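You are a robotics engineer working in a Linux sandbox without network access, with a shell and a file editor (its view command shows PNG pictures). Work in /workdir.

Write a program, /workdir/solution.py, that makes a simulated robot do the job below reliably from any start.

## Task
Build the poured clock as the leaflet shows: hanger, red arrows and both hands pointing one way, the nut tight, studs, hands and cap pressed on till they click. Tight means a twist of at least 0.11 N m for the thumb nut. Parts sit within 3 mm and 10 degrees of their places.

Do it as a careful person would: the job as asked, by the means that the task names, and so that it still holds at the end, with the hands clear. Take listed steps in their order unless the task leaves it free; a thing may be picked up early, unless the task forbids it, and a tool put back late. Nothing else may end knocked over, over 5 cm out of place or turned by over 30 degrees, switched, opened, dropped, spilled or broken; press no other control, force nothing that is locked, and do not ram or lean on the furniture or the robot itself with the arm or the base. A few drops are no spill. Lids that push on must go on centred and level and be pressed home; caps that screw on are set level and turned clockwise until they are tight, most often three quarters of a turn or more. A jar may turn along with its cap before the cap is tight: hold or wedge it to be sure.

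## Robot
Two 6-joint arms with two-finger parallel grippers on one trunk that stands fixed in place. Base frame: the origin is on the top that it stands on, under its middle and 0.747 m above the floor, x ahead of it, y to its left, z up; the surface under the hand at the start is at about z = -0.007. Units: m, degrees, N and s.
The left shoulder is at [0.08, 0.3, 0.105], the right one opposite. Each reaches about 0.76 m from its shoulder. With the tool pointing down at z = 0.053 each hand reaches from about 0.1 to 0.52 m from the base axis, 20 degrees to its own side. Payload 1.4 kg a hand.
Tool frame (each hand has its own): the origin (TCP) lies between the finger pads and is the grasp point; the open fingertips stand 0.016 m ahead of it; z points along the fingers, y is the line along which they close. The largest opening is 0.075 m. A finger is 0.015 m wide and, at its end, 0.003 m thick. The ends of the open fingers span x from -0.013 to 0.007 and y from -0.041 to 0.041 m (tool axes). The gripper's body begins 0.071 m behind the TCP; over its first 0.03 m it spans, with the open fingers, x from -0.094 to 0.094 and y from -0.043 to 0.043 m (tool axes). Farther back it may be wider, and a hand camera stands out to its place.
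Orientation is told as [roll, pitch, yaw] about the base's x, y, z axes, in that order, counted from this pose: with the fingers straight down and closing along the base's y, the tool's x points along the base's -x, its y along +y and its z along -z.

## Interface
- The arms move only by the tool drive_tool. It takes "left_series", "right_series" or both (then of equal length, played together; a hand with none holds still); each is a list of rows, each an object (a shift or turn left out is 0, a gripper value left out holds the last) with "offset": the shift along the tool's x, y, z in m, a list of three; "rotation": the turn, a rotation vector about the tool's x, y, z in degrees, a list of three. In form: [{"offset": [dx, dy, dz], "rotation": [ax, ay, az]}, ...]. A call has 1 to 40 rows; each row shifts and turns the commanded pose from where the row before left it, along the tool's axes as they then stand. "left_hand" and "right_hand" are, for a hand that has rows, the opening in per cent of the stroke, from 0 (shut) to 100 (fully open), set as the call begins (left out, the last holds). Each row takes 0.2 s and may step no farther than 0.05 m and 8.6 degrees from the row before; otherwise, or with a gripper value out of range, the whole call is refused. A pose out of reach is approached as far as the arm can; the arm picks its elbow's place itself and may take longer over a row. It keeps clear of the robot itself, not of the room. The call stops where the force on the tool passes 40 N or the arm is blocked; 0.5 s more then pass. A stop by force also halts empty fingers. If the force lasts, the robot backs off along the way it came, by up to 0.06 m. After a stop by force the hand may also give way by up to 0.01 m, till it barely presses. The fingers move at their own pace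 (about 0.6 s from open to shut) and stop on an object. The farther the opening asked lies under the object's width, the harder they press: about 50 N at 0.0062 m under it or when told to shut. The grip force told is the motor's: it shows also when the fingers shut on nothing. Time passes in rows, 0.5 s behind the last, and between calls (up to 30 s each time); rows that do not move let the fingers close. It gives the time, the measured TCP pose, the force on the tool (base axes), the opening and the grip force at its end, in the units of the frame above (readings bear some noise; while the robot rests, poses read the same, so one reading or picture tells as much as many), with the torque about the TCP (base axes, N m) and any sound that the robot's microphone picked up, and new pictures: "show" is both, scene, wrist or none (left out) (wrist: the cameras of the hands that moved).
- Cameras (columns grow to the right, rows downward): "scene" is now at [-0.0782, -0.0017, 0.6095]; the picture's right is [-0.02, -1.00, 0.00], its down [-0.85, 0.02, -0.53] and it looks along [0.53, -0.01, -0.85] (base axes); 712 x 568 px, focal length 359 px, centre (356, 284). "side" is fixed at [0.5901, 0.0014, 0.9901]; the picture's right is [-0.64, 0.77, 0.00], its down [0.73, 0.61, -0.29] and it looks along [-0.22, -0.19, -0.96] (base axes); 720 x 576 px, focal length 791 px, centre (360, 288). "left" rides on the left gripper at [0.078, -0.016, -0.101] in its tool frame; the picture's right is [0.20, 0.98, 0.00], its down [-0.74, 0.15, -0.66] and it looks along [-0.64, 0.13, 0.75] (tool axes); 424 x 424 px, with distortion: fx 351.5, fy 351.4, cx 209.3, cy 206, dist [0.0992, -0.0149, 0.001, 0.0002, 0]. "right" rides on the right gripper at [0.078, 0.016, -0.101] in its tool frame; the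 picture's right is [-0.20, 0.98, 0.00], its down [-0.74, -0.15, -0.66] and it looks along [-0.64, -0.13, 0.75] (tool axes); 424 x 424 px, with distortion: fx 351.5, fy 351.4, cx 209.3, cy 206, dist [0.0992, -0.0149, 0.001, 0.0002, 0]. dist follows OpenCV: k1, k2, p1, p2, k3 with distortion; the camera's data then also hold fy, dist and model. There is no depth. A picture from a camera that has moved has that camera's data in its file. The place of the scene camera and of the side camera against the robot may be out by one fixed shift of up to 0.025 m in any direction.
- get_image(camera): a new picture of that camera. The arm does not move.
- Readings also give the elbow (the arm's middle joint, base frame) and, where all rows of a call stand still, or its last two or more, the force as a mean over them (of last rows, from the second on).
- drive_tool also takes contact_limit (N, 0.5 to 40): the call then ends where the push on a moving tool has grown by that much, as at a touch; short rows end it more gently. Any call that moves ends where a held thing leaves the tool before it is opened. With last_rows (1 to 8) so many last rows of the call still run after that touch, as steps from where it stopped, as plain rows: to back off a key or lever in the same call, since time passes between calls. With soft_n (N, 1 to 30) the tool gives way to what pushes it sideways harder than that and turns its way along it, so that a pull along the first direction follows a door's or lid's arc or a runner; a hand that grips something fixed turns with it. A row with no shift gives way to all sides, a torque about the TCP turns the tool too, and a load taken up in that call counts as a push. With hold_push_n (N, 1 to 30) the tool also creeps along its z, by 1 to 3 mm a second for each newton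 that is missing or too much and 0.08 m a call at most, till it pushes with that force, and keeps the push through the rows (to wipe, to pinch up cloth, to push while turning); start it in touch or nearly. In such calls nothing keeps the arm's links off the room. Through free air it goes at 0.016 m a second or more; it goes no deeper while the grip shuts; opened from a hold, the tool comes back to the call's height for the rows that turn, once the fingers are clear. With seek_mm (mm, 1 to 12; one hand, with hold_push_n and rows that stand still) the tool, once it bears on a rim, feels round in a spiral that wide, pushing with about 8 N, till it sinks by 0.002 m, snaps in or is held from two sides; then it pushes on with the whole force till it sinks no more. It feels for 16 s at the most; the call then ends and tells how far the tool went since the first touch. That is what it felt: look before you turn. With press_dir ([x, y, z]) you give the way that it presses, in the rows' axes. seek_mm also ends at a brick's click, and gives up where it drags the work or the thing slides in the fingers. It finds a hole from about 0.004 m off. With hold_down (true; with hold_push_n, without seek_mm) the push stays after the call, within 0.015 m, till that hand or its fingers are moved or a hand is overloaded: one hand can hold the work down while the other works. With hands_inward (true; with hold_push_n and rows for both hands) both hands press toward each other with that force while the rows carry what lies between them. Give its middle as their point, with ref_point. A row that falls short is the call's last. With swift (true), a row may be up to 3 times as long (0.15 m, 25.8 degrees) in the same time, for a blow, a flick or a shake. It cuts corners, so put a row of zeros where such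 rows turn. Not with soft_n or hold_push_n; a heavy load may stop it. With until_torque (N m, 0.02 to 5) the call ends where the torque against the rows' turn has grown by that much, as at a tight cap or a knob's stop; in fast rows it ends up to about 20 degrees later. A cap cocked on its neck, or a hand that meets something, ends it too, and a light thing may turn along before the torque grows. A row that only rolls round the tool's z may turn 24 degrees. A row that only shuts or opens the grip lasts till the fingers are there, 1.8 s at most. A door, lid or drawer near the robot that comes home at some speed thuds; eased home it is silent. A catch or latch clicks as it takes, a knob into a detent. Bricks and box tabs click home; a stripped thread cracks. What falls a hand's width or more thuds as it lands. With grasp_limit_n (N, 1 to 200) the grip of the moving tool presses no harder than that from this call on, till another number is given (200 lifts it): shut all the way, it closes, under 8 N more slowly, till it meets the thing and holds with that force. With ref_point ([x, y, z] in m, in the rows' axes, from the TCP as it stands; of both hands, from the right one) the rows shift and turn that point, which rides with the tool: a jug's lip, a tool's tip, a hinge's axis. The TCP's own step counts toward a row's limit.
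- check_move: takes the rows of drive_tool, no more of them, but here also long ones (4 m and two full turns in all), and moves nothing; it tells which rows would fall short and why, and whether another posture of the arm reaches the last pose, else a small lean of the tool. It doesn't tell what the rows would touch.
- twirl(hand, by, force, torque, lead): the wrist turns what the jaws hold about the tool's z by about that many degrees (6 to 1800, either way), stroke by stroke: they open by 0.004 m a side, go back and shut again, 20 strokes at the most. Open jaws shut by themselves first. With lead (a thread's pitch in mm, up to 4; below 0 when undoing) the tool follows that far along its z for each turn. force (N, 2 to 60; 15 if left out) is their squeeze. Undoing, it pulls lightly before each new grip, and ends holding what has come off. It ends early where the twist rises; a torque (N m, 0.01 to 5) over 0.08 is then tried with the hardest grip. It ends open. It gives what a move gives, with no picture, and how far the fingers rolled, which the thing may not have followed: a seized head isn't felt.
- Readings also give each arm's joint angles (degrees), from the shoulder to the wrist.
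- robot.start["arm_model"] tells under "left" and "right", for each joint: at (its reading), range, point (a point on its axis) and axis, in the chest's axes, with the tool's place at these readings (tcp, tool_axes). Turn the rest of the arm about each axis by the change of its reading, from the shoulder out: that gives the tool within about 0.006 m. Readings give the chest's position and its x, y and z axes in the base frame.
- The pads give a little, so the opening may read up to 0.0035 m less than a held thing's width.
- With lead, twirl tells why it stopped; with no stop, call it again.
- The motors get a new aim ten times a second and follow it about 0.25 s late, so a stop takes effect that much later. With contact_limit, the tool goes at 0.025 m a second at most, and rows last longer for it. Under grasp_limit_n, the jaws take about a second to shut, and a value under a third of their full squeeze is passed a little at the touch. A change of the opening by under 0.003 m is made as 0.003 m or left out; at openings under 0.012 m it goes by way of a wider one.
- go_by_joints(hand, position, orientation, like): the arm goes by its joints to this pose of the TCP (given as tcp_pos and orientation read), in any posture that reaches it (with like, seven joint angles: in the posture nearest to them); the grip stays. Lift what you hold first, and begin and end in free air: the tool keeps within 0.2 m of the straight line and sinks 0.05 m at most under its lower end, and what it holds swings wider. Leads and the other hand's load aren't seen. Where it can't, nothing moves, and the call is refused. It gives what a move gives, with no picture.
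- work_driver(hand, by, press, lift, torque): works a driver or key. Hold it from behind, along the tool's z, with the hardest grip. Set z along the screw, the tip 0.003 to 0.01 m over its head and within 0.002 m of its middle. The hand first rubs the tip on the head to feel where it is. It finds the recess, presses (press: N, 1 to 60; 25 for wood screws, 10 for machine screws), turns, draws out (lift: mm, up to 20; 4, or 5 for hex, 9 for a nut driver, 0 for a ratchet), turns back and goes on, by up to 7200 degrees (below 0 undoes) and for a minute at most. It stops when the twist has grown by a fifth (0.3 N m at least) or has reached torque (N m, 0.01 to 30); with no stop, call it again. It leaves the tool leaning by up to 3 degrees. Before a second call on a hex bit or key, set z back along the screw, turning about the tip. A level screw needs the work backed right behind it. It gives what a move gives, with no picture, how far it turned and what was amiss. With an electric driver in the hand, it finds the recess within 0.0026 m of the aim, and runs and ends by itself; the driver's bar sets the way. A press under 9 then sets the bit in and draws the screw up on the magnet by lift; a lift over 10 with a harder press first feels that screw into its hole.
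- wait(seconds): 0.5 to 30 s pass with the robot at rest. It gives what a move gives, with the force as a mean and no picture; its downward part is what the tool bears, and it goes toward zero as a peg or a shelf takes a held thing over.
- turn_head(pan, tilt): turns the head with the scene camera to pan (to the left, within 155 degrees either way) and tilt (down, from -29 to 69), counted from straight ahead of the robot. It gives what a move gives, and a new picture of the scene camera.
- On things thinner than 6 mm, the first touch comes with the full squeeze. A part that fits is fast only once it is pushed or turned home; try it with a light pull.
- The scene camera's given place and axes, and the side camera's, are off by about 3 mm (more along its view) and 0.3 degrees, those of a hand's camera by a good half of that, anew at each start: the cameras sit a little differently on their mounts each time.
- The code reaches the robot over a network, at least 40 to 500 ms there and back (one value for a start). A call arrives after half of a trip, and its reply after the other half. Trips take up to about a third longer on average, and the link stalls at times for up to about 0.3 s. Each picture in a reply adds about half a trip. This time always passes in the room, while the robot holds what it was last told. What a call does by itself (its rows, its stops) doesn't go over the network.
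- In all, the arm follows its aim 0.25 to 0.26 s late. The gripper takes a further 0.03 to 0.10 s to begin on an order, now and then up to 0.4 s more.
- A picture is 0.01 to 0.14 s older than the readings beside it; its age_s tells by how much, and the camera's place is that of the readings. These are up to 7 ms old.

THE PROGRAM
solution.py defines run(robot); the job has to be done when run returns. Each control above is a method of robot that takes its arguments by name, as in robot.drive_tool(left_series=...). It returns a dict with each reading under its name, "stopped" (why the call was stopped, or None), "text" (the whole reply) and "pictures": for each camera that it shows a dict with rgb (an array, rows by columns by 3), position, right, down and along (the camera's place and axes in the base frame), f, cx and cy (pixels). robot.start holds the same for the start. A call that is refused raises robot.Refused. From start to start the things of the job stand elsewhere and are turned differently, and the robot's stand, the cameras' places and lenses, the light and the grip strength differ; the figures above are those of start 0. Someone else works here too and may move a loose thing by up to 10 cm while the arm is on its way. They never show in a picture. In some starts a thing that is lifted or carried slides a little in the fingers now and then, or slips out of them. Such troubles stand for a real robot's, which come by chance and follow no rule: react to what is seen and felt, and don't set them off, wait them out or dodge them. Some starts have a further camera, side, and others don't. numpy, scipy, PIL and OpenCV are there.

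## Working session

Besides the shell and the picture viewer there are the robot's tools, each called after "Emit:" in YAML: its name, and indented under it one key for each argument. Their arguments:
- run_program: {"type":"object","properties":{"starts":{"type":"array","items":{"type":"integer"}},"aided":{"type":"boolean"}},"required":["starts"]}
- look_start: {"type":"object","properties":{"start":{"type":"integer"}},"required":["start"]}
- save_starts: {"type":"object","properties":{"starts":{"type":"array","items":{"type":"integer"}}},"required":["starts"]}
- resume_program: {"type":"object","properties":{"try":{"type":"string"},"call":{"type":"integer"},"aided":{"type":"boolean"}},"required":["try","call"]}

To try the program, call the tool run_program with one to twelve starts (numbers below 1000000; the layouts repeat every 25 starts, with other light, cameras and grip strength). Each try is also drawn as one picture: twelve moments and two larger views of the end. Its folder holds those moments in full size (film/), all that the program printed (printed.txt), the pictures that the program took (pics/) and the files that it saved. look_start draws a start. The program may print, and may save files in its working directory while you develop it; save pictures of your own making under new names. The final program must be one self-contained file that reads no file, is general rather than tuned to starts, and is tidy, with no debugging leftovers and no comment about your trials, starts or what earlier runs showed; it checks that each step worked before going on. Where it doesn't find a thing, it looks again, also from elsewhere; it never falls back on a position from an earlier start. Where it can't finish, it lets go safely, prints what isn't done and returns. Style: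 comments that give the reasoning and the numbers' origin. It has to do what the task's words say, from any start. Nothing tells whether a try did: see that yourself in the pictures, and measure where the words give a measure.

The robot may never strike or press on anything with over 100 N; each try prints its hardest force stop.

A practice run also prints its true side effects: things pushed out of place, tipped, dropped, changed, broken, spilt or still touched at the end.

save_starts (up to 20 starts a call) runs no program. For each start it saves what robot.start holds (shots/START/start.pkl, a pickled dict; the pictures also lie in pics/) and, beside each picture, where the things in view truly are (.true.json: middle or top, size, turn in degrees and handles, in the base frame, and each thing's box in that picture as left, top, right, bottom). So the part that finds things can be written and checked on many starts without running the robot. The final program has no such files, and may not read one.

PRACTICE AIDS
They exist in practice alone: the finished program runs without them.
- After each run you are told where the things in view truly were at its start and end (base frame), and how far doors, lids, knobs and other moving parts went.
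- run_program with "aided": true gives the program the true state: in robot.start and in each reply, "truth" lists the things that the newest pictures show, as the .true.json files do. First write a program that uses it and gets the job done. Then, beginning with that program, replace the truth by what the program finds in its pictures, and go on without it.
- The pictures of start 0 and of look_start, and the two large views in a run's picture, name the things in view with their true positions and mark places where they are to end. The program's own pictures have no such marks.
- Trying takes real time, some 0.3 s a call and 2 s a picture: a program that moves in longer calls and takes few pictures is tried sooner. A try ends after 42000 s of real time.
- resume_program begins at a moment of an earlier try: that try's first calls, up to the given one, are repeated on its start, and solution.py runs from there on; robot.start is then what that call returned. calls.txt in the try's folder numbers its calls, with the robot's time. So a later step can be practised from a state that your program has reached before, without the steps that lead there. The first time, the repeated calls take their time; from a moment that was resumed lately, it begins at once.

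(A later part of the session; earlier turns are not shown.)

```bash
cd /workdir; sed -n 208,252p src/b_shapes.py; cat src/c_belief.py src/e_arm.py
```

```text
def finger_outline(opening):
    """Lines of both fingers that their camera sees against the background, in tool axes."""
    lines = ([(6, 0, 13.8), (-3.2, 0, 13.8)],
             [(-4.23, 0, 13.8), (-20.4, 0.29, -4), (-36.4, 1.4, -22), (-51.55, 2.5, -38)],
             [(7, 2.92, 13), (7.1, 7.52, -13.2), (7.2, 20.7, -45)],
             [(7, 0.4, 13.8), (7, 2.2, 13.8)])
    shape = Shape(1.5)
    for side, line in itertools.product((-1, 1), lines):
        points = np.add(line, [0, opening / 2, 0]) * [1, side, 1]
        for start, end in zip(points, points[1:]):
            shape.line(start, end, (1, 0, 0), (1, 0, 0))
    return shape


# The movement's shaft from the thread up to the pin: diameter and height of each step.
SHAFT = [(7.7, 33.5), (7.3, 39), (5.9, 45.4), (3.9, 52.2), (2.2, 57)]
# Where the parts lie on the parts board, 18 mm over its underside: x, y and turn.
ON_BOARD = {"hanger": (-60, 30, 0), "rubber washer": (-60, -85, 0),
            "steel washer": (-10, -85, 0), "thumb nut": (40, -85, 0),
            "hour hand": (5, 88, np.pi), "minute hand": (55, 88, np.pi)}
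SHAPES = {
    "holder": holder_shape(), "board": board_shape(), "dial": dial_shape(),
    "movement": movement_shape(), "leaflet": leaflet_shape(), "hanger": hanger_shape(),
    "puck": Shape(3).prism(circle(76, corners=64), 0, 35).colour(WOOD, circle(50, corners=8), 35),
    "rubber washer": washer_shape(24, 3, DARK), "steel washer": washer_shape(20, 1.6, GREY),
    "thumb nut": nut_shape(),
    "hour hand": hand_shape(6, 6.4, 27.7, 40, GREY),
    "minute hand": hand_shape(4.2, 4.4, 47.6, 68, GOLD),
    "stud": knob_shape([(12, 4.6), (12, 12.2), (11.1, 13.3), (9, 13.7)], GOLD)
    .lathe([(3.5, 0), (6, 1.8), (6, 4.6)]),
    "cap": knob_shape([(12, 0), (12, 9), (6, 12.2)], RED),
}
KNOBS = ("stud", "cap")
ROUND = KNOBS + ("rubber washer", "steel washer", "thumb nut")
PRESSED = KNOBS + ("hour hand", "minute hand")
# The leaflet's steps in their order. For each part: the height of its seat on what takes it
# (the nut's is the top of the thread), the height over that below which it has passed every
# edge on which it can catch, and the height at which the hand aims.
SEATS = {"movement": (12, 2.5, -2), "hanger": (17.1, 9, 4.5), "rubber washer": (18.3, 11, 5),
         "dial": (21.2, 15, 12.5), "steel washer": (26.2, 7, 4), "thumb nut": (33.5, 2.8, -2),
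         "stud": (0.4, 2.4, -3), "hour hand": (39, 4, -2), "minute hand": (45.4, 4.2, -2),
         "cap": (52.2, 2.5, -3)}
NUT_DOWN = 27.7                         # the nut's height on the movement when it is tight
# ------------------------------------------------------------------ what is known, and how well

def doubt(xy=0.0, z=0.0, tilt=0.0, yaw=0.0, lying=np.eye(4)):
    """Standard deviations of a pose, in the axes of a thing that lies so. Angles in degrees."""
    return abs([[xy, xy, z], [tilt * DEG, tilt * DEG, yaw * DEG]] @ lying[:3, :3]).ravel()


class Belief:
    """One Kalman filter over all unknowns, so that what a picture tells of one thing also
    corrects the arm that took it and everything that arm has seen before."""

    def __init__(self):
        self.mean = np.zeros(0)
        self.cov = np.zeros((0, 0))

    def add(self, sigmas):
        index = len(self.mean) + np.arange(len(sigmas))
        self.mean = np.pad(self.mean, (0, len(index)))
        self.cov = np.pad(self.cov, (0, len(index)))
        self.fade(index, 0, sigmas)
        return index

    def fade(self, index, kept, sigmas):
        """These unknowns keep that share of their value and get fresh noise."""
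        scale = np.ones(len(self.mean))
        scale[index] = kept
        self.mean = self.mean * scale
        self.cov = self.cov * np.outer(scale, scale)
        self.cov[index, index] += np.square(sigmas)

    def gain(self, rows):
        """Kalman gain for measurement rows that are scaled to unit noise."""
        spread = self.cov @ rows.T
        return spread @ inv(rows @ spread + np.eye(len(rows)))

    def update(self, rows, misses):
        gain = self.gain(rows)
        self.mean = self.mean + gain @ misses
        cov = self.cov - gain @ (rows @ self.cov)
        self.cov = (cov + cov.T) / 2


class Frame:
    """A pose that is known, with some doubt, relative to a parent frame."""

    def __init__(self, belief, parent, local, sigmas):
        self.belief, self.parent, self.local = belief, parent, local
        self.index = belief.add(sigmas)

    def state(self):
        """The pose in base axes and its twist for a change of each unknown."""
        if self.parent:
            base, slopes = self.parent.state()
        else:
            base, slopes = np.eye(4), np.zeros((6, len(self.belief.mean)))
        error = self.belief.mean[self.index]
        slopes[:, self.index] = adjoint(base @ self.local @ shift(*error[:3]))
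        return base @ self.local @ twist(error), slopes

    @property
    def pose(self):
        return self.state()[0]

    def seen_from(self, other):
        """The pose in the other's axes, with the slopes in its own."""
        (pose, slopes), (base, base_slopes) = self.state(), other.state()
        return inv(base) @ pose, adjoint(inv(pose)) @ (slopes - base_slopes)

    def within(self, other):
        return inv(other.pose) @ self.pose

    def put(self, parent, local, sigmas):
        """Forgets where it was."""
        self.parent, self.local = parent, local
        self.belief.fade(self.index, 0, sigmas)

    def loosen(self, sigmas, axes=None):
        """Adds doubt along its own axes, or along those of another pose."""
        modes = adjoint(np.eye(4) if axes is None else inv(self.pose) @ axes) * sigmas
        self.belief.cov = self.belief.cov.copy()
        self.belief.cov[np.ix_(self.index, self.index)] += modes @ modes.T

    def hand_over(self, parent, step=np.eye(4)):
        """From now on it moves with another parent; what is known of it is kept. A step in
        its own axes corrects a pose that was taken for a look-alike."""
        local, slopes = self.seen_from(parent)
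        self.parent, self.local = parent, local @ step
        change = np.eye(len(self.belief.mean))
        change[self.index] = adjoint(inv(step)) @ slopes
        self.belief.cov = change @ self.belief.cov @ change.T
        self.belief.mean = self.belief.mean.copy()
        self.belief.mean[self.index] = 0


class Thing(Frame):
    def __init__(self, belief, name, shape):
        super().__init__(belief, None, np.eye(4), doubt())
        self.name, self.shape = name, shape

    @property
    def middle(self):
        return apply(self.pose, self.shape.middle[None])[0]

    @property
    def root(self):
        """The lowest thing of the pile that this one is part of."""
        return self.parent.root if isinstance(self.parent, Thing) else self

    def rests_on(self, other):
        parent = self.parent
        return parent is other or isinstance(parent, Thing) and parent.rests_on(other)
# ------------------------------------------------------------------ one arm

# Rough mass (kg) and centre of links 2 to 6; they only give the pattern of the joints' sag.
MASSES = [(1.4, (0, 0, 132)), (1.0, (-30, 0, 122)), (0.45, (-40, 0, 37)), (0.4, (0, 0, 0)),
          (0.7, (5, 0, 75))]
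# How far a joint may be from its reading: a fixed offset, sag per N m, two terms that vary
# with its angle, and play, which is new after each move.
JOINT_DOUBT = DEG * np.array([[2.5] * 6, [0, 0.15, 0.5, 0.7, 0.7, 0.7], [0.6] * 6, [0.6] * 6])
PLAY = DEG * np.array([0.18, 0.12, 0.15, 0.18, 0.15, 0.15])
# Friction leaves each joint this far short of its command, so commands lead by as much. The
# lead builds up over the joint's first travel. Both were measured with small steps.
FRICTION = DEG * np.array([0.18, 0.28, 0.27, 0.20, 0.15, 0.20])
FRICTION_TRAVEL = DEG * np.array([0.17, 0.05, 0.05, 0.07, 0.05, 0.07])
STIFFNESS = 1000 * np.array([80, 80, 80, 10, 10, 10])   # N mm a radian, from pressing on a top
ROW_GRAIN = doubt(0.1, 0.1, 0.01, 0.01)     # finer parts of a row get lost on the way
MOST_TRIM = doubt(7, 7, 2, 2)           # more than friction explains; it would press with 4 N
PARKED = DEG * np.array([0, -20, 62, 86, 0, 0])     # high over its own foot, out of the head's view
# Sections of a finger: z, far x, inner and outer y from its pad. The near x is always 7.
FINGER = np.array([[14.5, -4, 0, 3], [-13, -28, 0.8, 7.5], [-45, -58, 3, 21], [-72, -84, 8, 27]])


def finger_hulls(opening, margin=0):
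    return np.array([[(x, side * (opening / 2 + y), z) for z, far, inner, outer in FINGER
                      for x in (far - margin, 7 + margin) for y in (inner - margin, outer + margin)]
                     for side in (-1, 1)])


def finger_points(opening):
    points = []
    for z in (14.5, 10, 5, -1, -8, -16, -25, -35, -45):
        far, inner, outer = (np.interp(-z, -FINGER[:, 0], FINGER[:, k]) for k in (1, 2, 3))
        ys = np.outer([-1, 1], opening / 2 + np.array([inner, outer])).ravel()
        points.append(at_height(grid(np.linspace(far, 7, 3 if z > 0 else 5), ys), z))
    return np.concatenate(points)


def body_points(side, opening):
    """The gripper behind its fingers: racks that slide out with them, motor and camera."""
    half = max(43, opening / 2 + 28)
    return np.r_[at_height(grid(np.linspace(-72, 7, 5), (-opening / 2 - 25, opening / 2 + 25)), -60),
                 at_height(grid(np.linspace(-93, 6, 6), np.linspace(-half, half, 5)), -71),
                 at_height(grid((-93, -44, 6), (-half, half)), -88),
                 np.concatenate([at_height(circle(62, -44, 0, 8), z) for z in (-115, -150, -195)]),
                 np.concatenate([at_height(circle(width, 80, -16 * side, 10), z)
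                                 for width, z in ((28, -88), (38, -100), (34, -122))]),
                 at_height(grid((10, 30, 50), (-10, 10)), -95)]


def arm_points(side, joints):
    """Points round the wrist's motors, the forearm and the elbow, in base axes."""
    links = link_poses(side, joints)
    wrist = np.array(list(itertools.product((-105, -35, 35), (-40, 40), (-35, 40, 105))))
    forearm = np.array([*itertools.product((-85, -30), (-30, 30), (-10, 70, 150, 220)),
                        *itertools.product((-30, 30), (-36, 36), (-30, 30))])
    return np.concatenate([apply(links[3], wrist), apply(links[2], forearm)], -2)


class Arm:
    """Drives one arm by true poses, and is the frame of its tool."""

    def __init__(self, robot, belief, name):
        self.robot, self.belief, self.name = robot, belief, name
        self.side = side = 1 if name == "left" else -1
        self.axis = np.array([LINKS[0][0][X], side * ARM_Y])
        self.terms = belief.add(JOINT_DOUBT.ravel()).reshape(JOINT_DOUBT.shape)
        self.play = belief.add(PLAY)
        self.foot = belief.add([3, 3, 2])
        mount = shift(78, -16 * side, -101)
        mount[:3, :3] = Rotation.from_matrix(np.transpose([
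            [0.203 * side, 0.979, 0], [-0.739, 0.153 * side, -0.656],
            [-0.6426, 0.133 * side, 0.7545]])).as_matrix()
        self.camera = Frame(belief, self, mount @ shift(z=-1.1), doubt(1, 2.1, 0.16, 0.16))
        self.held, self.clicked = None, False
        self.joints = np.zeros(6)
        self.read(robot.start)
        self.restart()

    def restart(self):
        """After a stop, or a call that steers itself, the robot's command is where the arm is."""
        self.command, self.aim = self.reading, self.joints
        self.slack = self.trim = np.zeros(6)

    def read(self, reply):
        self.reading = shift(*np.multiply(reply[self.name + "_tcp_pos"], 1000))
        self.reading[:3, :3] = Rotation.from_euler(
            "xyz", reply[self.name + "_orientation"], degrees=True).as_matrix() @ DOWN[:3, :3]
        self.opening = 1000 * reply[self.name + "_opening"]
        self.clicked |= any(word in str(reply.get("heard")) for word in ("snap", "click"))
        joints = joints_for(self.side, self.reading)
        kept = np.exp(-abs(joints - self.joints) / (0.6 * DEG) - 0.05)
        self.belief.fade(self.play, kept, PLAY * np.sqrt(1 - kept ** 2))
        self.joints, self.pattern, self.known = joints, self.patterns(joints), {}

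    def patterns(self, joints):
        """What the terms of JOINT_DOUBT are multiplied by in a posture."""
        links = link_poses(self.side, joints)
        torque, mass, moment = np.zeros(joints.shape), 0, 0
        for k in range(5, 0, -1):
            mass += MASSES[k - 1][0]
            moment = moment + MASSES[k - 1][0] * (links[k] @ [*MASSES[k - 1][1], 1])[..., :3]
            lever = (moment - mass * links[k][..., :3, 3]) / 1000
            torque[..., k] = (np.cross(lever, [0, 0, -9.81]) * links[k][..., :3, LINKS[k][1]]).sum(-1)
        swing = joints - DEG * np.array([0, 20, 90, 60, 0, 0])      # from a usual posture
        return np.stack([np.ones(joints.shape), torque, np.sin(swing), 1 - np.cos(swing)], -2)

    def state(self):
        mean = self.belief.mean
        joints = self.joints + (self.pattern * mean[self.terms]).sum(0) + mean[self.play]
        key = len(mean), *joints, *mean[self.foot]
            links = shift(*mean[self.foot]) @ link_poses(self.side, joints)
            axes = np.array([link[:3, axis] for link, (_, axis) in zip(links, LINKS)])
            screws = np.c_[np.cross(links[:6, :3, 3], axes), axes].T
            slopes = np.zeros((6, len(mean)))
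            slopes[:, self.terms] = screws[:, None] * self.pattern
            slopes[:, self.play] = screws
            slopes[:3, self.foot] = np.eye(3)
            self.known = {key: (links[6], slopes)}
        return tuple(part.copy() for part in self.known[key])

    @property
    def pose(self):
        return self.state()[0]

    @property
    def shape(self):
        left, right = finger_hulls(self.opening, 0.4)
        return Shape(99).solid(left).solid(right)

    @property
    def load(self):
        """The corners of the held part in tool axes."""
        return apply(self.held.within(self), self.held.shape.corners) if self.held else None

    def joints_at(self, tool):
        """The joint readings at which the tool truly has this pose."""
        true = joints = joints_for(self.side, shift(*-self.belief.mean[self.foot]) @ tool)
        for _ in range(2):
            joints = true - (self.patterns(joints) * self.belief.mean[self.terms]).sum(-2)
        return joints

    def tool_at(self, joints):
        joints = joints + (self.patterns(joints) * self.belief.mean[self.terms]).sum(-2)
        return shift(*self.belief.mean[self.foot]) @ link_poses(self.side, joints)[6]

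    @staticmethod
    def row(step):
        return {"offset": (step[:3] / 1000).tolist(), "rotation": (step[3:] / DEG).tolist()}

    def allows(self, postures):
        """Whether the robot, which keeps clear of itself, lets the arm take these postures."""
        postures = postures[np.isfinite(postures).all(1)]
        tools = link_poses(self.side, postures)[6]
        if (tools[:, X, 3] > 260).all():
            return True
        lead = np.linspace([self.aim, PARKED], [PARKED, postures[0]], 3, False, axis=1)
        tools = [self.command, *link_poses(self.side, lead.reshape(6, 6))[6], *tools]
        rows = [self.row(untwist(inv(a) @ b)) for a, b in zip(tools, tools[1:])]
        try:
            text = self.robot.check_move(**{self.name + "_series": rows})["text"]
        except self.robot.Refused:
            return False
        short = re.search(r"short: rows? [\d, to]*?(\d+) \(", text)
        log("   check", text[:90]) if "every" not in text else 0  #dev
        return not short or int(short[1]) <= 6

    def drive(self, postures, opening=None, **options):
        """Moves through the joint readings, one to a row. The robot's command carries over
        from call to call, so it is kept here too."""
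        if not np.isfinite(postures).all():
            raise Trouble(f"a pose is out of the {self.name} arm's reach")
        if opening is not None:
            options[self.name + "_hand"] = float(np.clip(100 * opening / STROKE, 0, 100))
        tools = link_poses(self.side, np.array([self.aim, *postures]))[6]
        postures = np.concatenate([
            np.linspace(start, end, 1 + len(between(*ends, 42, 7.8 * DEG)))[1:]
            for start, end, *ends in zip([self.aim, *postures], postures, tools, tools[1:])])
        for first in range(0, len(postures), 40):
            rows, before = [], (self.aim, self.command)
            for aim in np.clip(postures[first:first + 40], *RANGES):
                self.slack = np.clip(self.slack + (aim - self.aim) / FRICTION_TRAVEL, -1, 1)
                command = link_poses(self.side, np.clip(aim + FRICTION * self.slack, *RANGES))[6]
                step = ROW_GRAIN * np.round(untwist(inv(self.command) @ command) / ROW_GRAIN)
                self.aim, self.command = aim, self.command @ twist(step)
                rows.append(self.row(step))
            try:
                reply = self.robot.drive_tool(**{self.name + "_series": rows}, **options)
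            except self.robot.Refused as refusal:
                self.aim, self.command = before
                raise Trouble(f"the robot refused a move: {refusal}") from refusal
            self.read(reply)
            log_move(self, len(rows), options, reply)  #dev
            if why := reply["stopped"] or ", ".join(key for key in reply if "out of reach" in key):
                self.restart()
                raise Stopped(f"the {self.name} arm stopped: {why}")

    def follow(self, poses, free=True, **options):
        """Moves through true poses. If the tool is free, what it is off its aim is partly sag
        and partly chance, and most of it is trimmed away; else it is a push, and is not."""
        if free:
            error = untwist(inv(self.pose) @ self.tool_at(self.aim))
            self.trim = np.clip(0.7 * self.trim + 0.3 * error, -MOST_TRIM, MOST_TRIM)
        self.drive(self.joints_at(np.array([*poses, poses[-1]]) @ twist(self.trim)), **options)

    def push(self, point, forces, turns=(0, 0, 0), start=None):
        """Pushes with these forces, one to a row, at a point that touches something, while the
        tool turns about it by these rotation vectors (all in base axes). The joints are springs,
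        so each one's aim leads by its share of the torque."""
        turns = twist(np.pad(np.broadcast_to(turns, np.shape(forces)), [(0, 0), (3, 0)]))
        tools = shift(*point) @ turns @ shift(*-point) @ self.tool_at(self.joints if start is None else start)
        links = link_poses(self.side, joints_for(self.side, tools))
        torques = [(np.cross(point - link[:, :3, 3], forces) * link[:, :3, axis]).sum(1)
                   for link, (_, axis) in zip(links, LINKS)]
        self.drive(self.joints_at(tools) + np.transpose(torques) / STIFFNESS)

    def move(self, goal, step=12.0, **options):
        self.follow(between(self.pose, goal, step), **options)

    def set_opening(self, opening, **options):
        self.slack = np.zeros(6)        # else the hand would creep on meanwhile
        self.drive([self.aim] * 3, opening, **options)


def between(start, end, step=20.0, turn_step=7 * DEG):
    """Poses along the straight way from one pose to another, without the first."""
    way = end[:3, 3] - start[:3, 3]
    swing = untwist(inv(start) @ end) * [0, 0, 0, 1, 1, 1]
    count = int(np.ceil(max(norm(way) / step, norm(swing) / turn_step, 1e-9)))
    return np.array([shift(*way * k / count) @ start @ twist(swing * k / count)
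                     for k in range(1, count + 1)])
```

```bash
cd /workdir; cat src/g_motion.py src/h_search.py
```

```text
# ------------------------------------------------------------------ moving about

BLOCKED = 100                           # the crowding of a pose that touches something


class Relief:
    """Height maps of the obstacles, grown by three margins: the least for the fingers, the
    least for the rest of the arm, and a comfortable one."""

    MARGINS = (1.2, 6, 16)
    ORIGIN, CELL, SIZE = np.array([-350, -950]), 2.0, np.array([700, 950])

    def __init__(self, floor):
        self.heights = np.stack([np.full(self.SIZE, floor + margin, np.float32)
                                 for margin in (-1, 4, 12)])

    def add(self, shape, pose, extra=0.0):
        for planes, corners in shape.solids:
            cells = (apply(pose, corners)[:, :2] - self.ORIGIN) / self.CELL
            planes = np.float32(planes @ inv(pose))
            slope = np.where(abs(planes[:, 2]) < 1e-5, 1e-5, planes[:, 2])
            for heights, margin in zip(self.heights, np.add(self.MARGINS, extra)):
                pad = margin / self.CELL + 2
                low = np.clip(cells.min(0) - pad, 0, self.SIZE).astype(int)
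                high = np.clip(cells.max(0) + pad, 0, self.SIZE).astype(int)
                xs, ys = (np.float32(np.arange(low[k], high[k]) * self.CELL + self.ORIGIN[k])
                          for k in (X, Y))
                level = (float(margin) - planes[:, 3] - xs[:, None, None] * planes[:, 0]
                         - ys[:, None] * planes[:, 1]) / slope
                top, bottom = level[..., slope > 0].min(2), level[..., slope < 0].max(2)
                window = heights[low[0]:high[0], low[1]:high[1]]
                np.maximum(window, top, out=window, where=top > bottom)

    def height(self, points, margin):
        cells = np.clip(np.nan_to_num(points[..., :2] - self.ORIGIN) / self.CELL + 0.5,
                        0, self.SIZE - 1).astype(int)
        return self.heights[margin, cells[..., 0], cells[..., 1]]

    def touches(self, points, margin):
        return (points[..., 2] < self.height(points, margin)).any(-1)

    def crowding(self, arm, tools, opening, load=None):
        """For tool poses: 0 with room to spare, up to 7 with little, or BLOCKED."""
        joints = joints_for(arm.side, tools)
        fingers = finger_points(opening)
        fingers = apply(tools, fingers if load is None else np.r_[fingers, load])
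        body = apply(tools, body_points(arm.side, opening))
        rest = np.concatenate([body, arm_points(arm.side, joints)], -2)
        # The robot may refuse to fold its gripper nearer than 62 mm to its upper arm's axis.
        near = apply(inv(link_poses(arm.side, np.nan_to_num(joints))[1]),
                     np.concatenate([body, fingers[..., ::12, :]], -2))
        near[..., Z] -= np.clip(near[..., Z], 0, 264)
        near = norm(near, axis=-1).min(-1)
        folded = (near < 62) | (joints[..., 2] + joints[..., 3] > 208 * DEG)
        return np.where(self.touches(fingers, 0) | self.touches(rest, 1) | (near < 42), BLOCKED,
                        self.touches(fingers, 1) + 5 * folded + self.touches(rest, 2))


def leaning(yaw, lean):
    """Tool axes with the fingers leaning from straight down toward the direction yaw. With a
    lean above 0 the camera is on the low side."""
    return turn(Z, yaw) @ turn(Y, -np.asarray(lean)) @ DOWN


def raised(pose, height):
    return shift(z=height) @ pose


class Mover(World):
    """Brings the arms from place to place without touching anything."""

    def __init__(self, robot):
        super().__init__(robot)
        self.walls = Relief(-np.inf)
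        self.last = None                # the newest picture of a hand camera

    def robot_shape(self, resting=None):
        """The head's pole, both arms' feet and their plates, and an arm resting over its foot."""
        parts = [(circle(96, corners=12), 60), (box(-110, 30, -30, 30), 700)]
        for arm in self.arms:
            y = arm.axis[Y]
            parts += [(box(20, 100, y - 110, y + 110), 20), (circle(96, *arm.axis, 12), 140)]
            parts += [(circle(120, 45, y, 8), 700)] * (arm is resting)
        shape = Shape(99)
        for outline, top in parts:
            shape.solid(np.r_[at_height(outline, -20), at_height(outline, top)])
        return shape

    def relief(self, arm=None, without=()):
        relief = Relief(self.table.pose[2, 3])
        for thing, pose in self.placed().items():
            if thing not in without and thing.rests_on(self.table):
                relief.add(thing.shape, pose, 6 * (thing.name == "leaflet"))
        if arm:
            relief.add(self.robot_shape(self.arms[arm.side > 0]), np.eye(4))
            np.maximum(relief.heights, self.walls.heights, out=relief.heights)
        return relief

    def note_walls(self, pictures):
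        """The green top stands in a corner, with walls behind the leaflet and to its right."""
        points = [apply(thing.pose, thing.shape.corners) for thing in self.placed()]
        for picture in pictures:
            green = cv2.morphologyEx(np.uint8(picture.layers[0][..., TABLE] > 0.6) & picture.clear,
                                     cv2.MORPH_OPEN, np.ones((7, 7)))
            _, labels, stats, _ = cv2.connectedComponentsWithStats(green)
            green = (green > 0) & (stats[labels, cv2.CC_STAT_AREA] > 1500)
            points.append(picture.on_level(np.argwhere(green)[::3, ::-1], self.table.pose[2, 3]))
        points = np.concatenate(points)[:, :2]
        sides = ConvexHull(points[norm(points, axis=1) < 1500]).equations
        xs, ys = (np.arange(Relief.SIZE[k]) * Relief.CELL + Relief.ORIGIN[k] for k in (X, Y))
        leaflet = self.kit["leaflet"]
        corner = leaflet.pose[:2, :2].sum(1) if leaflet.parent else np.array([1, -0.5])
        room = np.full(Relief.SIZE, np.inf)
        for nx, ny, offset in sides[sides[:, :2] @ corner > -0.5]:
            room = np.minimum(room, -nx * xs[:, None] - ny * ys - offset)
        room[(abs(xs[:, None] - 110) < 220) & (abs(abs(ys) - ARM_Y) < 70)] = 99     # the parked arms
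        self.walls.heights = np.float32([np.where(room < margin, 2000, -np.inf) for margin in (12, 15, 35)])

    def route(self, arm, goal, opening):
        """Joint postures to the goal by the lowest arch that is clear, and whether one is."""
        relief, best = self.relief(arm), None
        load = arm.load
        for arch, wrist in itertools.product((0, 0.12, 0.25, 0.45, 0.7, 1), (0, 1)):
            share = arch * np.array([0, 1, 1, wrist, wrist, 0])
            knots = [arm.aim, *(end + share * (PARKED - end) for end in (arm.aim, goal)), goal]
            way = np.concatenate([np.linspace(a, b, 80) for a, b in zip(knots, knots[1:])])
            tools = arm.tool_at(way)
            # Rows may be 50 mm and 8.6 degrees long; count the way in a little less than that.
            swing = Rotation.from_matrix(np.swapaxes(tools[:-1, :3, :3], 1, 2) @ tools[1:, :3, :3])
            rows = np.r_[0, np.cumsum(np.maximum(norm(np.diff(tools[:, :3, 3], axis=0), axis=1) / 36,
                                                 swing.magnitude() / (7 * DEG)) + 1e-9)]
            crowding = relief.crowding(arm, tools[1::2], opening, load) @ np.diff(rows)[::2]
            if crowding < 1.2 * BLOCKED and not arm.allows(way[np.searchsorted(
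                    rows, np.linspace(min(0.5, rows[-1]), rows[-1], 30))]):
                crowding += 1.2 * BLOCKED
            if best is None or crowding + 0.05 * rows[-1] < best[0]:
                best = crowding + 0.05 * rows[-1], crowding, way, rows
            if crowding < 0.1:
                break
        _, crowding, way, rows = best
        log(f"  route arch {arch} crowding {crowding:.1f} rows {rows[-1]:.1f}") if crowding > 0.1 else 0  #dev
        steps = np.linspace(0, rows[-1], int(rows[-1]) + 2)[1:]
        way = np.transpose([np.interp(steps, rows, angles) for angles in way.T])
        return way, crowding < 1.2 * BLOCKED

    @staticmethod
    def is_parked(arm):
        return abs(arm.aim - PARKED).max() < 2 * DEG

    def park(self, arm):
        if not self.is_parked(arm):
            arm.drive(self.route(arm, PARKED, arm.opening)[0])

    def make_way_for(self, arm):
        """Only one arm is out over the table at a time."""
        self.park(self.arms[arm.side > 0])

    def travel(self, arm, tool, opening=None):
        self.make_way_for(arm)
        goal = arm.joints_at(tool)
        if joint_room(goal) < -DEG:
            raise Trouble(f"a pose is out of the {arm.name} arm's reach")
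        for _ in range(2):
            way, clear = self.route(arm, goal, max(arm.opening, opening or 0))
            if clear:
                arm.trim = np.zeros(6)
                return arm.drive([*way, goal], opening)
            self.park(arm)
        raise NoWay(f"there is no clear way for the {arm.name} arm")

    def look(self, arm):
        self.last = self.picture(arm)
        return self.observe(self.last)

    def viewpoint(self, arm, point, distance, slant, roll=0.0):
        """Cost and pose of the tool that shows the point above the gap between the fingers,
        seen at about that slant from straight above, with the wrist rolled about so far."""
        sight = (arm.camera.local @ [0, -0.25 * distance, 0.97 * distance, 1])[:3]
        yaws, leans = grid(np.arange(0, 360, 10), np.arange(-25, 56, 8)).T * DEG
        tools = shift(*point) @ leaning(yaws, leans) @ shift(*-sight)
        joints = arm.joints_at(tools)
        fine = joint_room(joints) > 2 * DEG
        if not fine.any():
            return np.inf, None
        tools, joints = tools[fine], joints[fine]
        # The arm may not be calibrated yet, so it must also be clear 20 mm lower down.
        relief = self.relief(arm)
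        crowding = relief.crowding(arm, raised(tools, -20), STROKE, arm.load)
        if distance < 200:              # a small thing must be seen down to its foot
            rays = (tools @ arm.camera.local)[:, None, :3, 3] - point
            rays = point + rays * np.c_[12:120:3] / distance - [0, 0, 6]
            crowding += 3 * (rays[..., Z] < relief.height(rays, 0)).any(1)
        cost = (np.where(crowding >= BLOCKED, np.inf, 0.3 * crowding) + 0.5 * abs(joints[:, 4])
                + 2 * abs(leans[fine] + 27 * DEG - slant * DEG) + 0.5 * abs(joints[:, 5] - roll * DEG))
        return cost.min(), tools[cost.argmin()]

    def view(self, point, distance, slant=35, roll=0.0, arms=None):
        """Looks at a point with the hand camera that gets there best. Gives what it saw."""
        self.last = None
        for farther in (0, 30, 70, 150, 260) if distance < 350 else (0, -50, -100, -160):
            offers = [(*self.viewpoint(arm, point, distance + farther, slant, roll), arm)
                      for arm in arms or self.arms]
            # An arm that is out already is sooner there; one that holds a part sees less.
            cost, tool, arm = min(offers, key=lambda offer: offer[0] + 2 * bool(offer[2].held)
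                                  + 0.4 * self.is_parked(offer[2]))
            if cost < np.inf:
                with contextlib.suppress(NoWay):
                    self.travel(arm, tool, None if arm.held else STROKE)
                    return self.look(arm)
        return set()
# ------------------------------------------------------------------ finding the kit

BIG = ("holder", "board", "dial", "movement")       # the head camera can make these out
PANS = (0, 40, -40)                                 # together these views take in the table


class Finder(Mover):
    def __init__(self, robot):
        super().__init__(robot)
        self.kit = {name: self.new(name) for name in SHAPES if name != "stud"}
        self.studs = [self.new("stud") for _ in range(4)]
        for name, (x, y, angle) in ON_BOARD.items():
            self.kit[name].put(self.kit["board"], shift(x, y, 18) @ turn(Z, angle),
                               doubt(0.6, 0.15, 0.3, 1))
        self.specks = []                # places where a small part may be: odds against, name, point
        self.tried = []                 # and the places that have been looked at for nothing
        self.failed = []                # arms and tool poses with which taking the part went wrong
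        self.done = []                  # the parts that are in their places
        self.unsure = False             # something went wrong, so things may have moved

    def calibrate_camera(self, arm, picture):
        """The fingers' outline tells how the camera sits on the gripper."""
        fingers = Thing(self.belief, "fingers", finger_outline(arm.opening))
        fingers.put(arm, np.eye(4), doubt(0.05, 0.05))
        log_picture(self, picture)  #dev
        picture.clear[:] = 1
        return self.fit(picture, fingers)

    def head_picture(self, pan, tilt=52):
        self.head.loosen(doubt(0, 0, 0.05, 0.03))
        return self.picture(None, self.robot.turn_head(pan=pan, tilt=tilt)["pictures"]["scene"])

    def look(self, arm):
        """A hand's camera sees the dial that it holds edge on, so the head looks too."""
        seen = set()
        if arm.held is self.kit["dial"]:
            x, y, _ = arm.held.middle
            pan, tilt = np.arctan2([y, 570], [x + 80, np.hypot(x + 80, y)]) / DEG
            seen = self.observe(self.head_picture(5 * round(pan / 5), min(5 * round(tilt / 5), 65)), BIG[:3])
        return seen | super().look(arm)

    def survey(self):
        """Finds everything. Both hands look at the big things, which calibrates the arms."""
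        for arm in self.arms:
            self.calibrate_camera(arm, self.picture(arm, self.robot.start["pictures"][arm.name]))
            arm.drive(self.route(arm, PARKED, STROKE)[0], 24)
            self.calibrate_camera(arm, self.picture(arm))
        pictures = [self.head_picture(pan) for pan in PANS]
        big, sure = [self.kit[name] for name in BIG], set()
        for picture, thing in itertools.product(pictures, big + [self.kit["leaflet"]]):
            if not thing.parent:
                self.find(picture, thing)
        self.note_walls(pictures)
        for arm, (thing, roll) in itertools.product(self.arms, zip(big, (0, 50, -50, 0))):
            if thing.parent and (norm(thing.pose[:2, 3] - arm.axis) < 620 or thing is big[0]):
                seen = self.view(thing.pose[:3, 3], 270, roll=roll, arms=[arm])
                sure |= {other for other in big if other in seen and self.read_arrow(self.last, other)}
        for thing in big:
            if thing not in sure:
                self.locate(thing)
        self.note_walls(pictures)       # again, as the head camera's shift is known by now
        self.note_puck()
        for picture, knob in itertools.product(pictures, (self.studs[0], self.kit["cap"])):
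            self.note_specks(picture, knob)
        log("specks", [(round(a, 1), b, c.round()) for a, b, c in self.specks])  #dev
        for knob in self.studs + [self.kit["cap"]]:
            with contextlib.suppress(Trouble):      # it is looked for again when it is needed
                self.locate(knob)
        log_truth(*big)  #dev

    def note_puck(self):
        """The dial lies on a puck, which it hides."""
        self.kit["puck"].put(self.kit["dial"], shift(z=-35), doubt(2))
        self.kit["puck"].hand_over(self.table)

    def confirm(self, thing, arm=None):
        """Whether a close view, first from where that arm is, shows the thing in its place."""
        for slant in (None, 35, 55)[0 if arm else 1:]:
            seen = (self.view(thing.middle, 270 if thing.name in BIG else 175, slant) if slant
                    else self.look(arm))
            if thing in seen and self.read_arrow(self.last, thing):
                return True
        return False

    def lookouts(self, near):
        """Pictures from ever farther afield: round a point, by the head, all over the table."""
        views = [(near, distance, 30) for distance in (230, 400) if near is not None] + [None]
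        for reach, angles in ((150, (-90, -45, 0, 45, 90)), (480, (-45, 0, 45, 90))):
            views += [([*arm.axis + reach * turn(Z, arm.side * angle * DEG)[:2, X], 0], 400, 30, 0, [arm])
                      for arm in self.arms for angle in angles]
        for view in views:
            if view is None:
                for arm in self.arms:
                    self.park(arm)
                yield from map(self.head_picture, PANS)
            else:
                self.view(*view)
                if self.last:
                    yield self.last

    def locate(self, thing):
        """Makes sure of where a thing is: someone may have moved it, or it may have fallen."""
        if thing.root is not thing:
            self.locate(thing.root)
        if thing.parent and self.confirm(thing):
            return
        near, thing.parent = thing.middle if thing.parent else None, None
        if near is not None:
            self.specks, self.tried = [], []
        if self.try_specks(thing):
            return
        for picture in self.lookouts(near):
            if thing.name not in BIG:
                self.note_specks(picture, thing)
                if self.try_specks(thing):
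                    return
            elif self.find(picture, thing) and self.confirm(thing):
                if thing.name == "dial":
                    self.note_puck()
                log_truth(thing)  #dev
                return
            thing.parent = None
        raise Trouble(f"the {thing.name} is nowhere to be seen")

    def find_specks(self, picture, thing):
        """Patches of a small part's colour and size that nothing known accounts for: the odds
        against each, and its place."""
        relief, view, placed = self.relief(), inv(picture.camera.pose), self.placed()
        known = np.concatenate([apply(pose, other.shape.spots[
            (other.shape.spots[:, 3] == thing.shape.spots[0, 3]) & (other.shape.spots[:, 4] > 0), :3])
            for other, pose in placed.items()])
        known = picture.project(apply(view, known))
        robot = self.robot_shape()
        for hull in self.arm_hulls(self.arms[0])[:3] + self.arm_hulls(self.arms[1])[:3]:
            robot.solid(hull)
        blockers = [(robot, np.eye(4))] + [(other.shape, pose) for other, pose in placed.items()
                                           if other.name == "leaflet"]
        for pixel, area in zip(*picture.patches(thing)):
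            ray = picture.on_level(np.tile(pixel, (23, 1)), self.table.pose[Z, 3] + np.c_[52:6:-2])
            point = ray[np.argmax(ray[:, Z] - 9.1 < relief.height(ray, 0))]
            scale = picture.focal[0] / apply(view, point[None])[0, Z]
            size = area / scale ** 2 / ConvexHull(thing.shape.corners[:, :2]).volume / 1.27
            if (0.08 < size < 3.5 and norm(point) < 1100
                    and (norm(known - pixel, axis=1) > 12 * scale).all()
                    and not hidden(point[None], picture.camera.pose[:3, 3], blockers)):
                yield abs(np.log(size)) + (point[Z] > 25), point

    def note_specks(self, picture, thing):
        for odds, point in self.find_specks(picture, thing):
            odds += 1.5 * sum(norm(point - place) < 14 for place in self.tried)
            if odds < 3.3:
                self.specks.append((odds, thing.name, point))

    def try_specks(self, thing):
        """Looks at the likeliest places. A drop of paint can pass for a knob from one side,
        and a knob on its side for an upright one, so a second look from elsewhere decides."""
        for _ in range(10):
            specks = [speck for speck in self.specks if speck[1] == thing.name]
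            if not specks:
                break
            point = min(specks, key=lambda speck: speck[0])[2]
            self.specks = [speck for speck in self.specks
                           if speck[1] != thing.name or norm(speck[2] - point) > 14]
            self.view(point, 190, 45)
            specks = [(odds + norm(place - point) / 10, place)
                      for odds, place in (self.find_specks(self.last, thing) if self.last else [])
                      if norm(place - point) < 25 and odds < 2]
            if specks:
                favours = self.identify(thing, min(specks, key=lambda speck: speck[0])[1])
                if thing.parent:
                    point, thing.parent = thing.middle, None
                    self.view(point, 140, 62, 60)
                    if self.last:
                        self.identify(thing, point, favours)
            if thing.parent:
                log_truth(thing)  #dev
                return True
            self.tried.append(point)
        return False

    def identify(self, thing, point, favours=0.0):
        """Places the thing if the newest picture shows it in line with the point, lying in any
        way. Gives how much worse than the best each of the ways fits."""
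        pixel = self.last.project(apply(inv(self.last.camera.pose), point[None]))
        (parent, z), choices = self.support(point, thing), []
        for lying in resting_poses(thing):
            middle = apply(lying, thing.shape.middle[None])[0]
            place = upright(inv(parent.pose) @ shift(*self.last.on_level(pixel, z + middle[Z])[0, :2], z))
            any_way = thing.name in ROUND and abs(lying[Z, Z]) > 0.5
            sigmas = doubt(np.ptp(thing.shape.corners[:, Y]) / 7, 0.15, 0.3, 0 if any_way else 15, lying)
            choices += [(parent, place @ turn(Z, angle * DEG) @ shift(*-middle[:2]) @ lying, sigmas)
                        for angle in range(0, 360, 360 if any_way else 30)]
        standing = 0.04 * np.eye(len(choices))[0] * (thing.name in KNOBS)      # as most do
        merits = self.try_poses(self.last, thing, choices, favours + standing)
        if merits.max() < (1.35 if thing.name in KNOBS else 1.05):
            thing.parent = None
        return np.maximum(merits - merits.max(), -0.3)

    def support(self, point, without):
        """What a small thing at this place lies on, and the height of that."""
        best = self.table, self.table.pose[Z, 3]
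        for thing, pose in self.placed().items():
            if thing.name in BIG + ("puck",) and thing is not without and thing.rests_on(self.table):
                for planes, corners in thing.shape.solids:
                    top = corners[:, Z].max()
                    inside = planes @ [*apply(inv(pose), point[None])[0, :2], top - 1, 1]
                    wide = np.ptp(corners[:, :2], axis=0).min() > 20
                    if wide and inside.max() < 0 and pose[Z, 3] + top > best[1]:
                        best = thing, pose[Z, 3] + top
        return best
```

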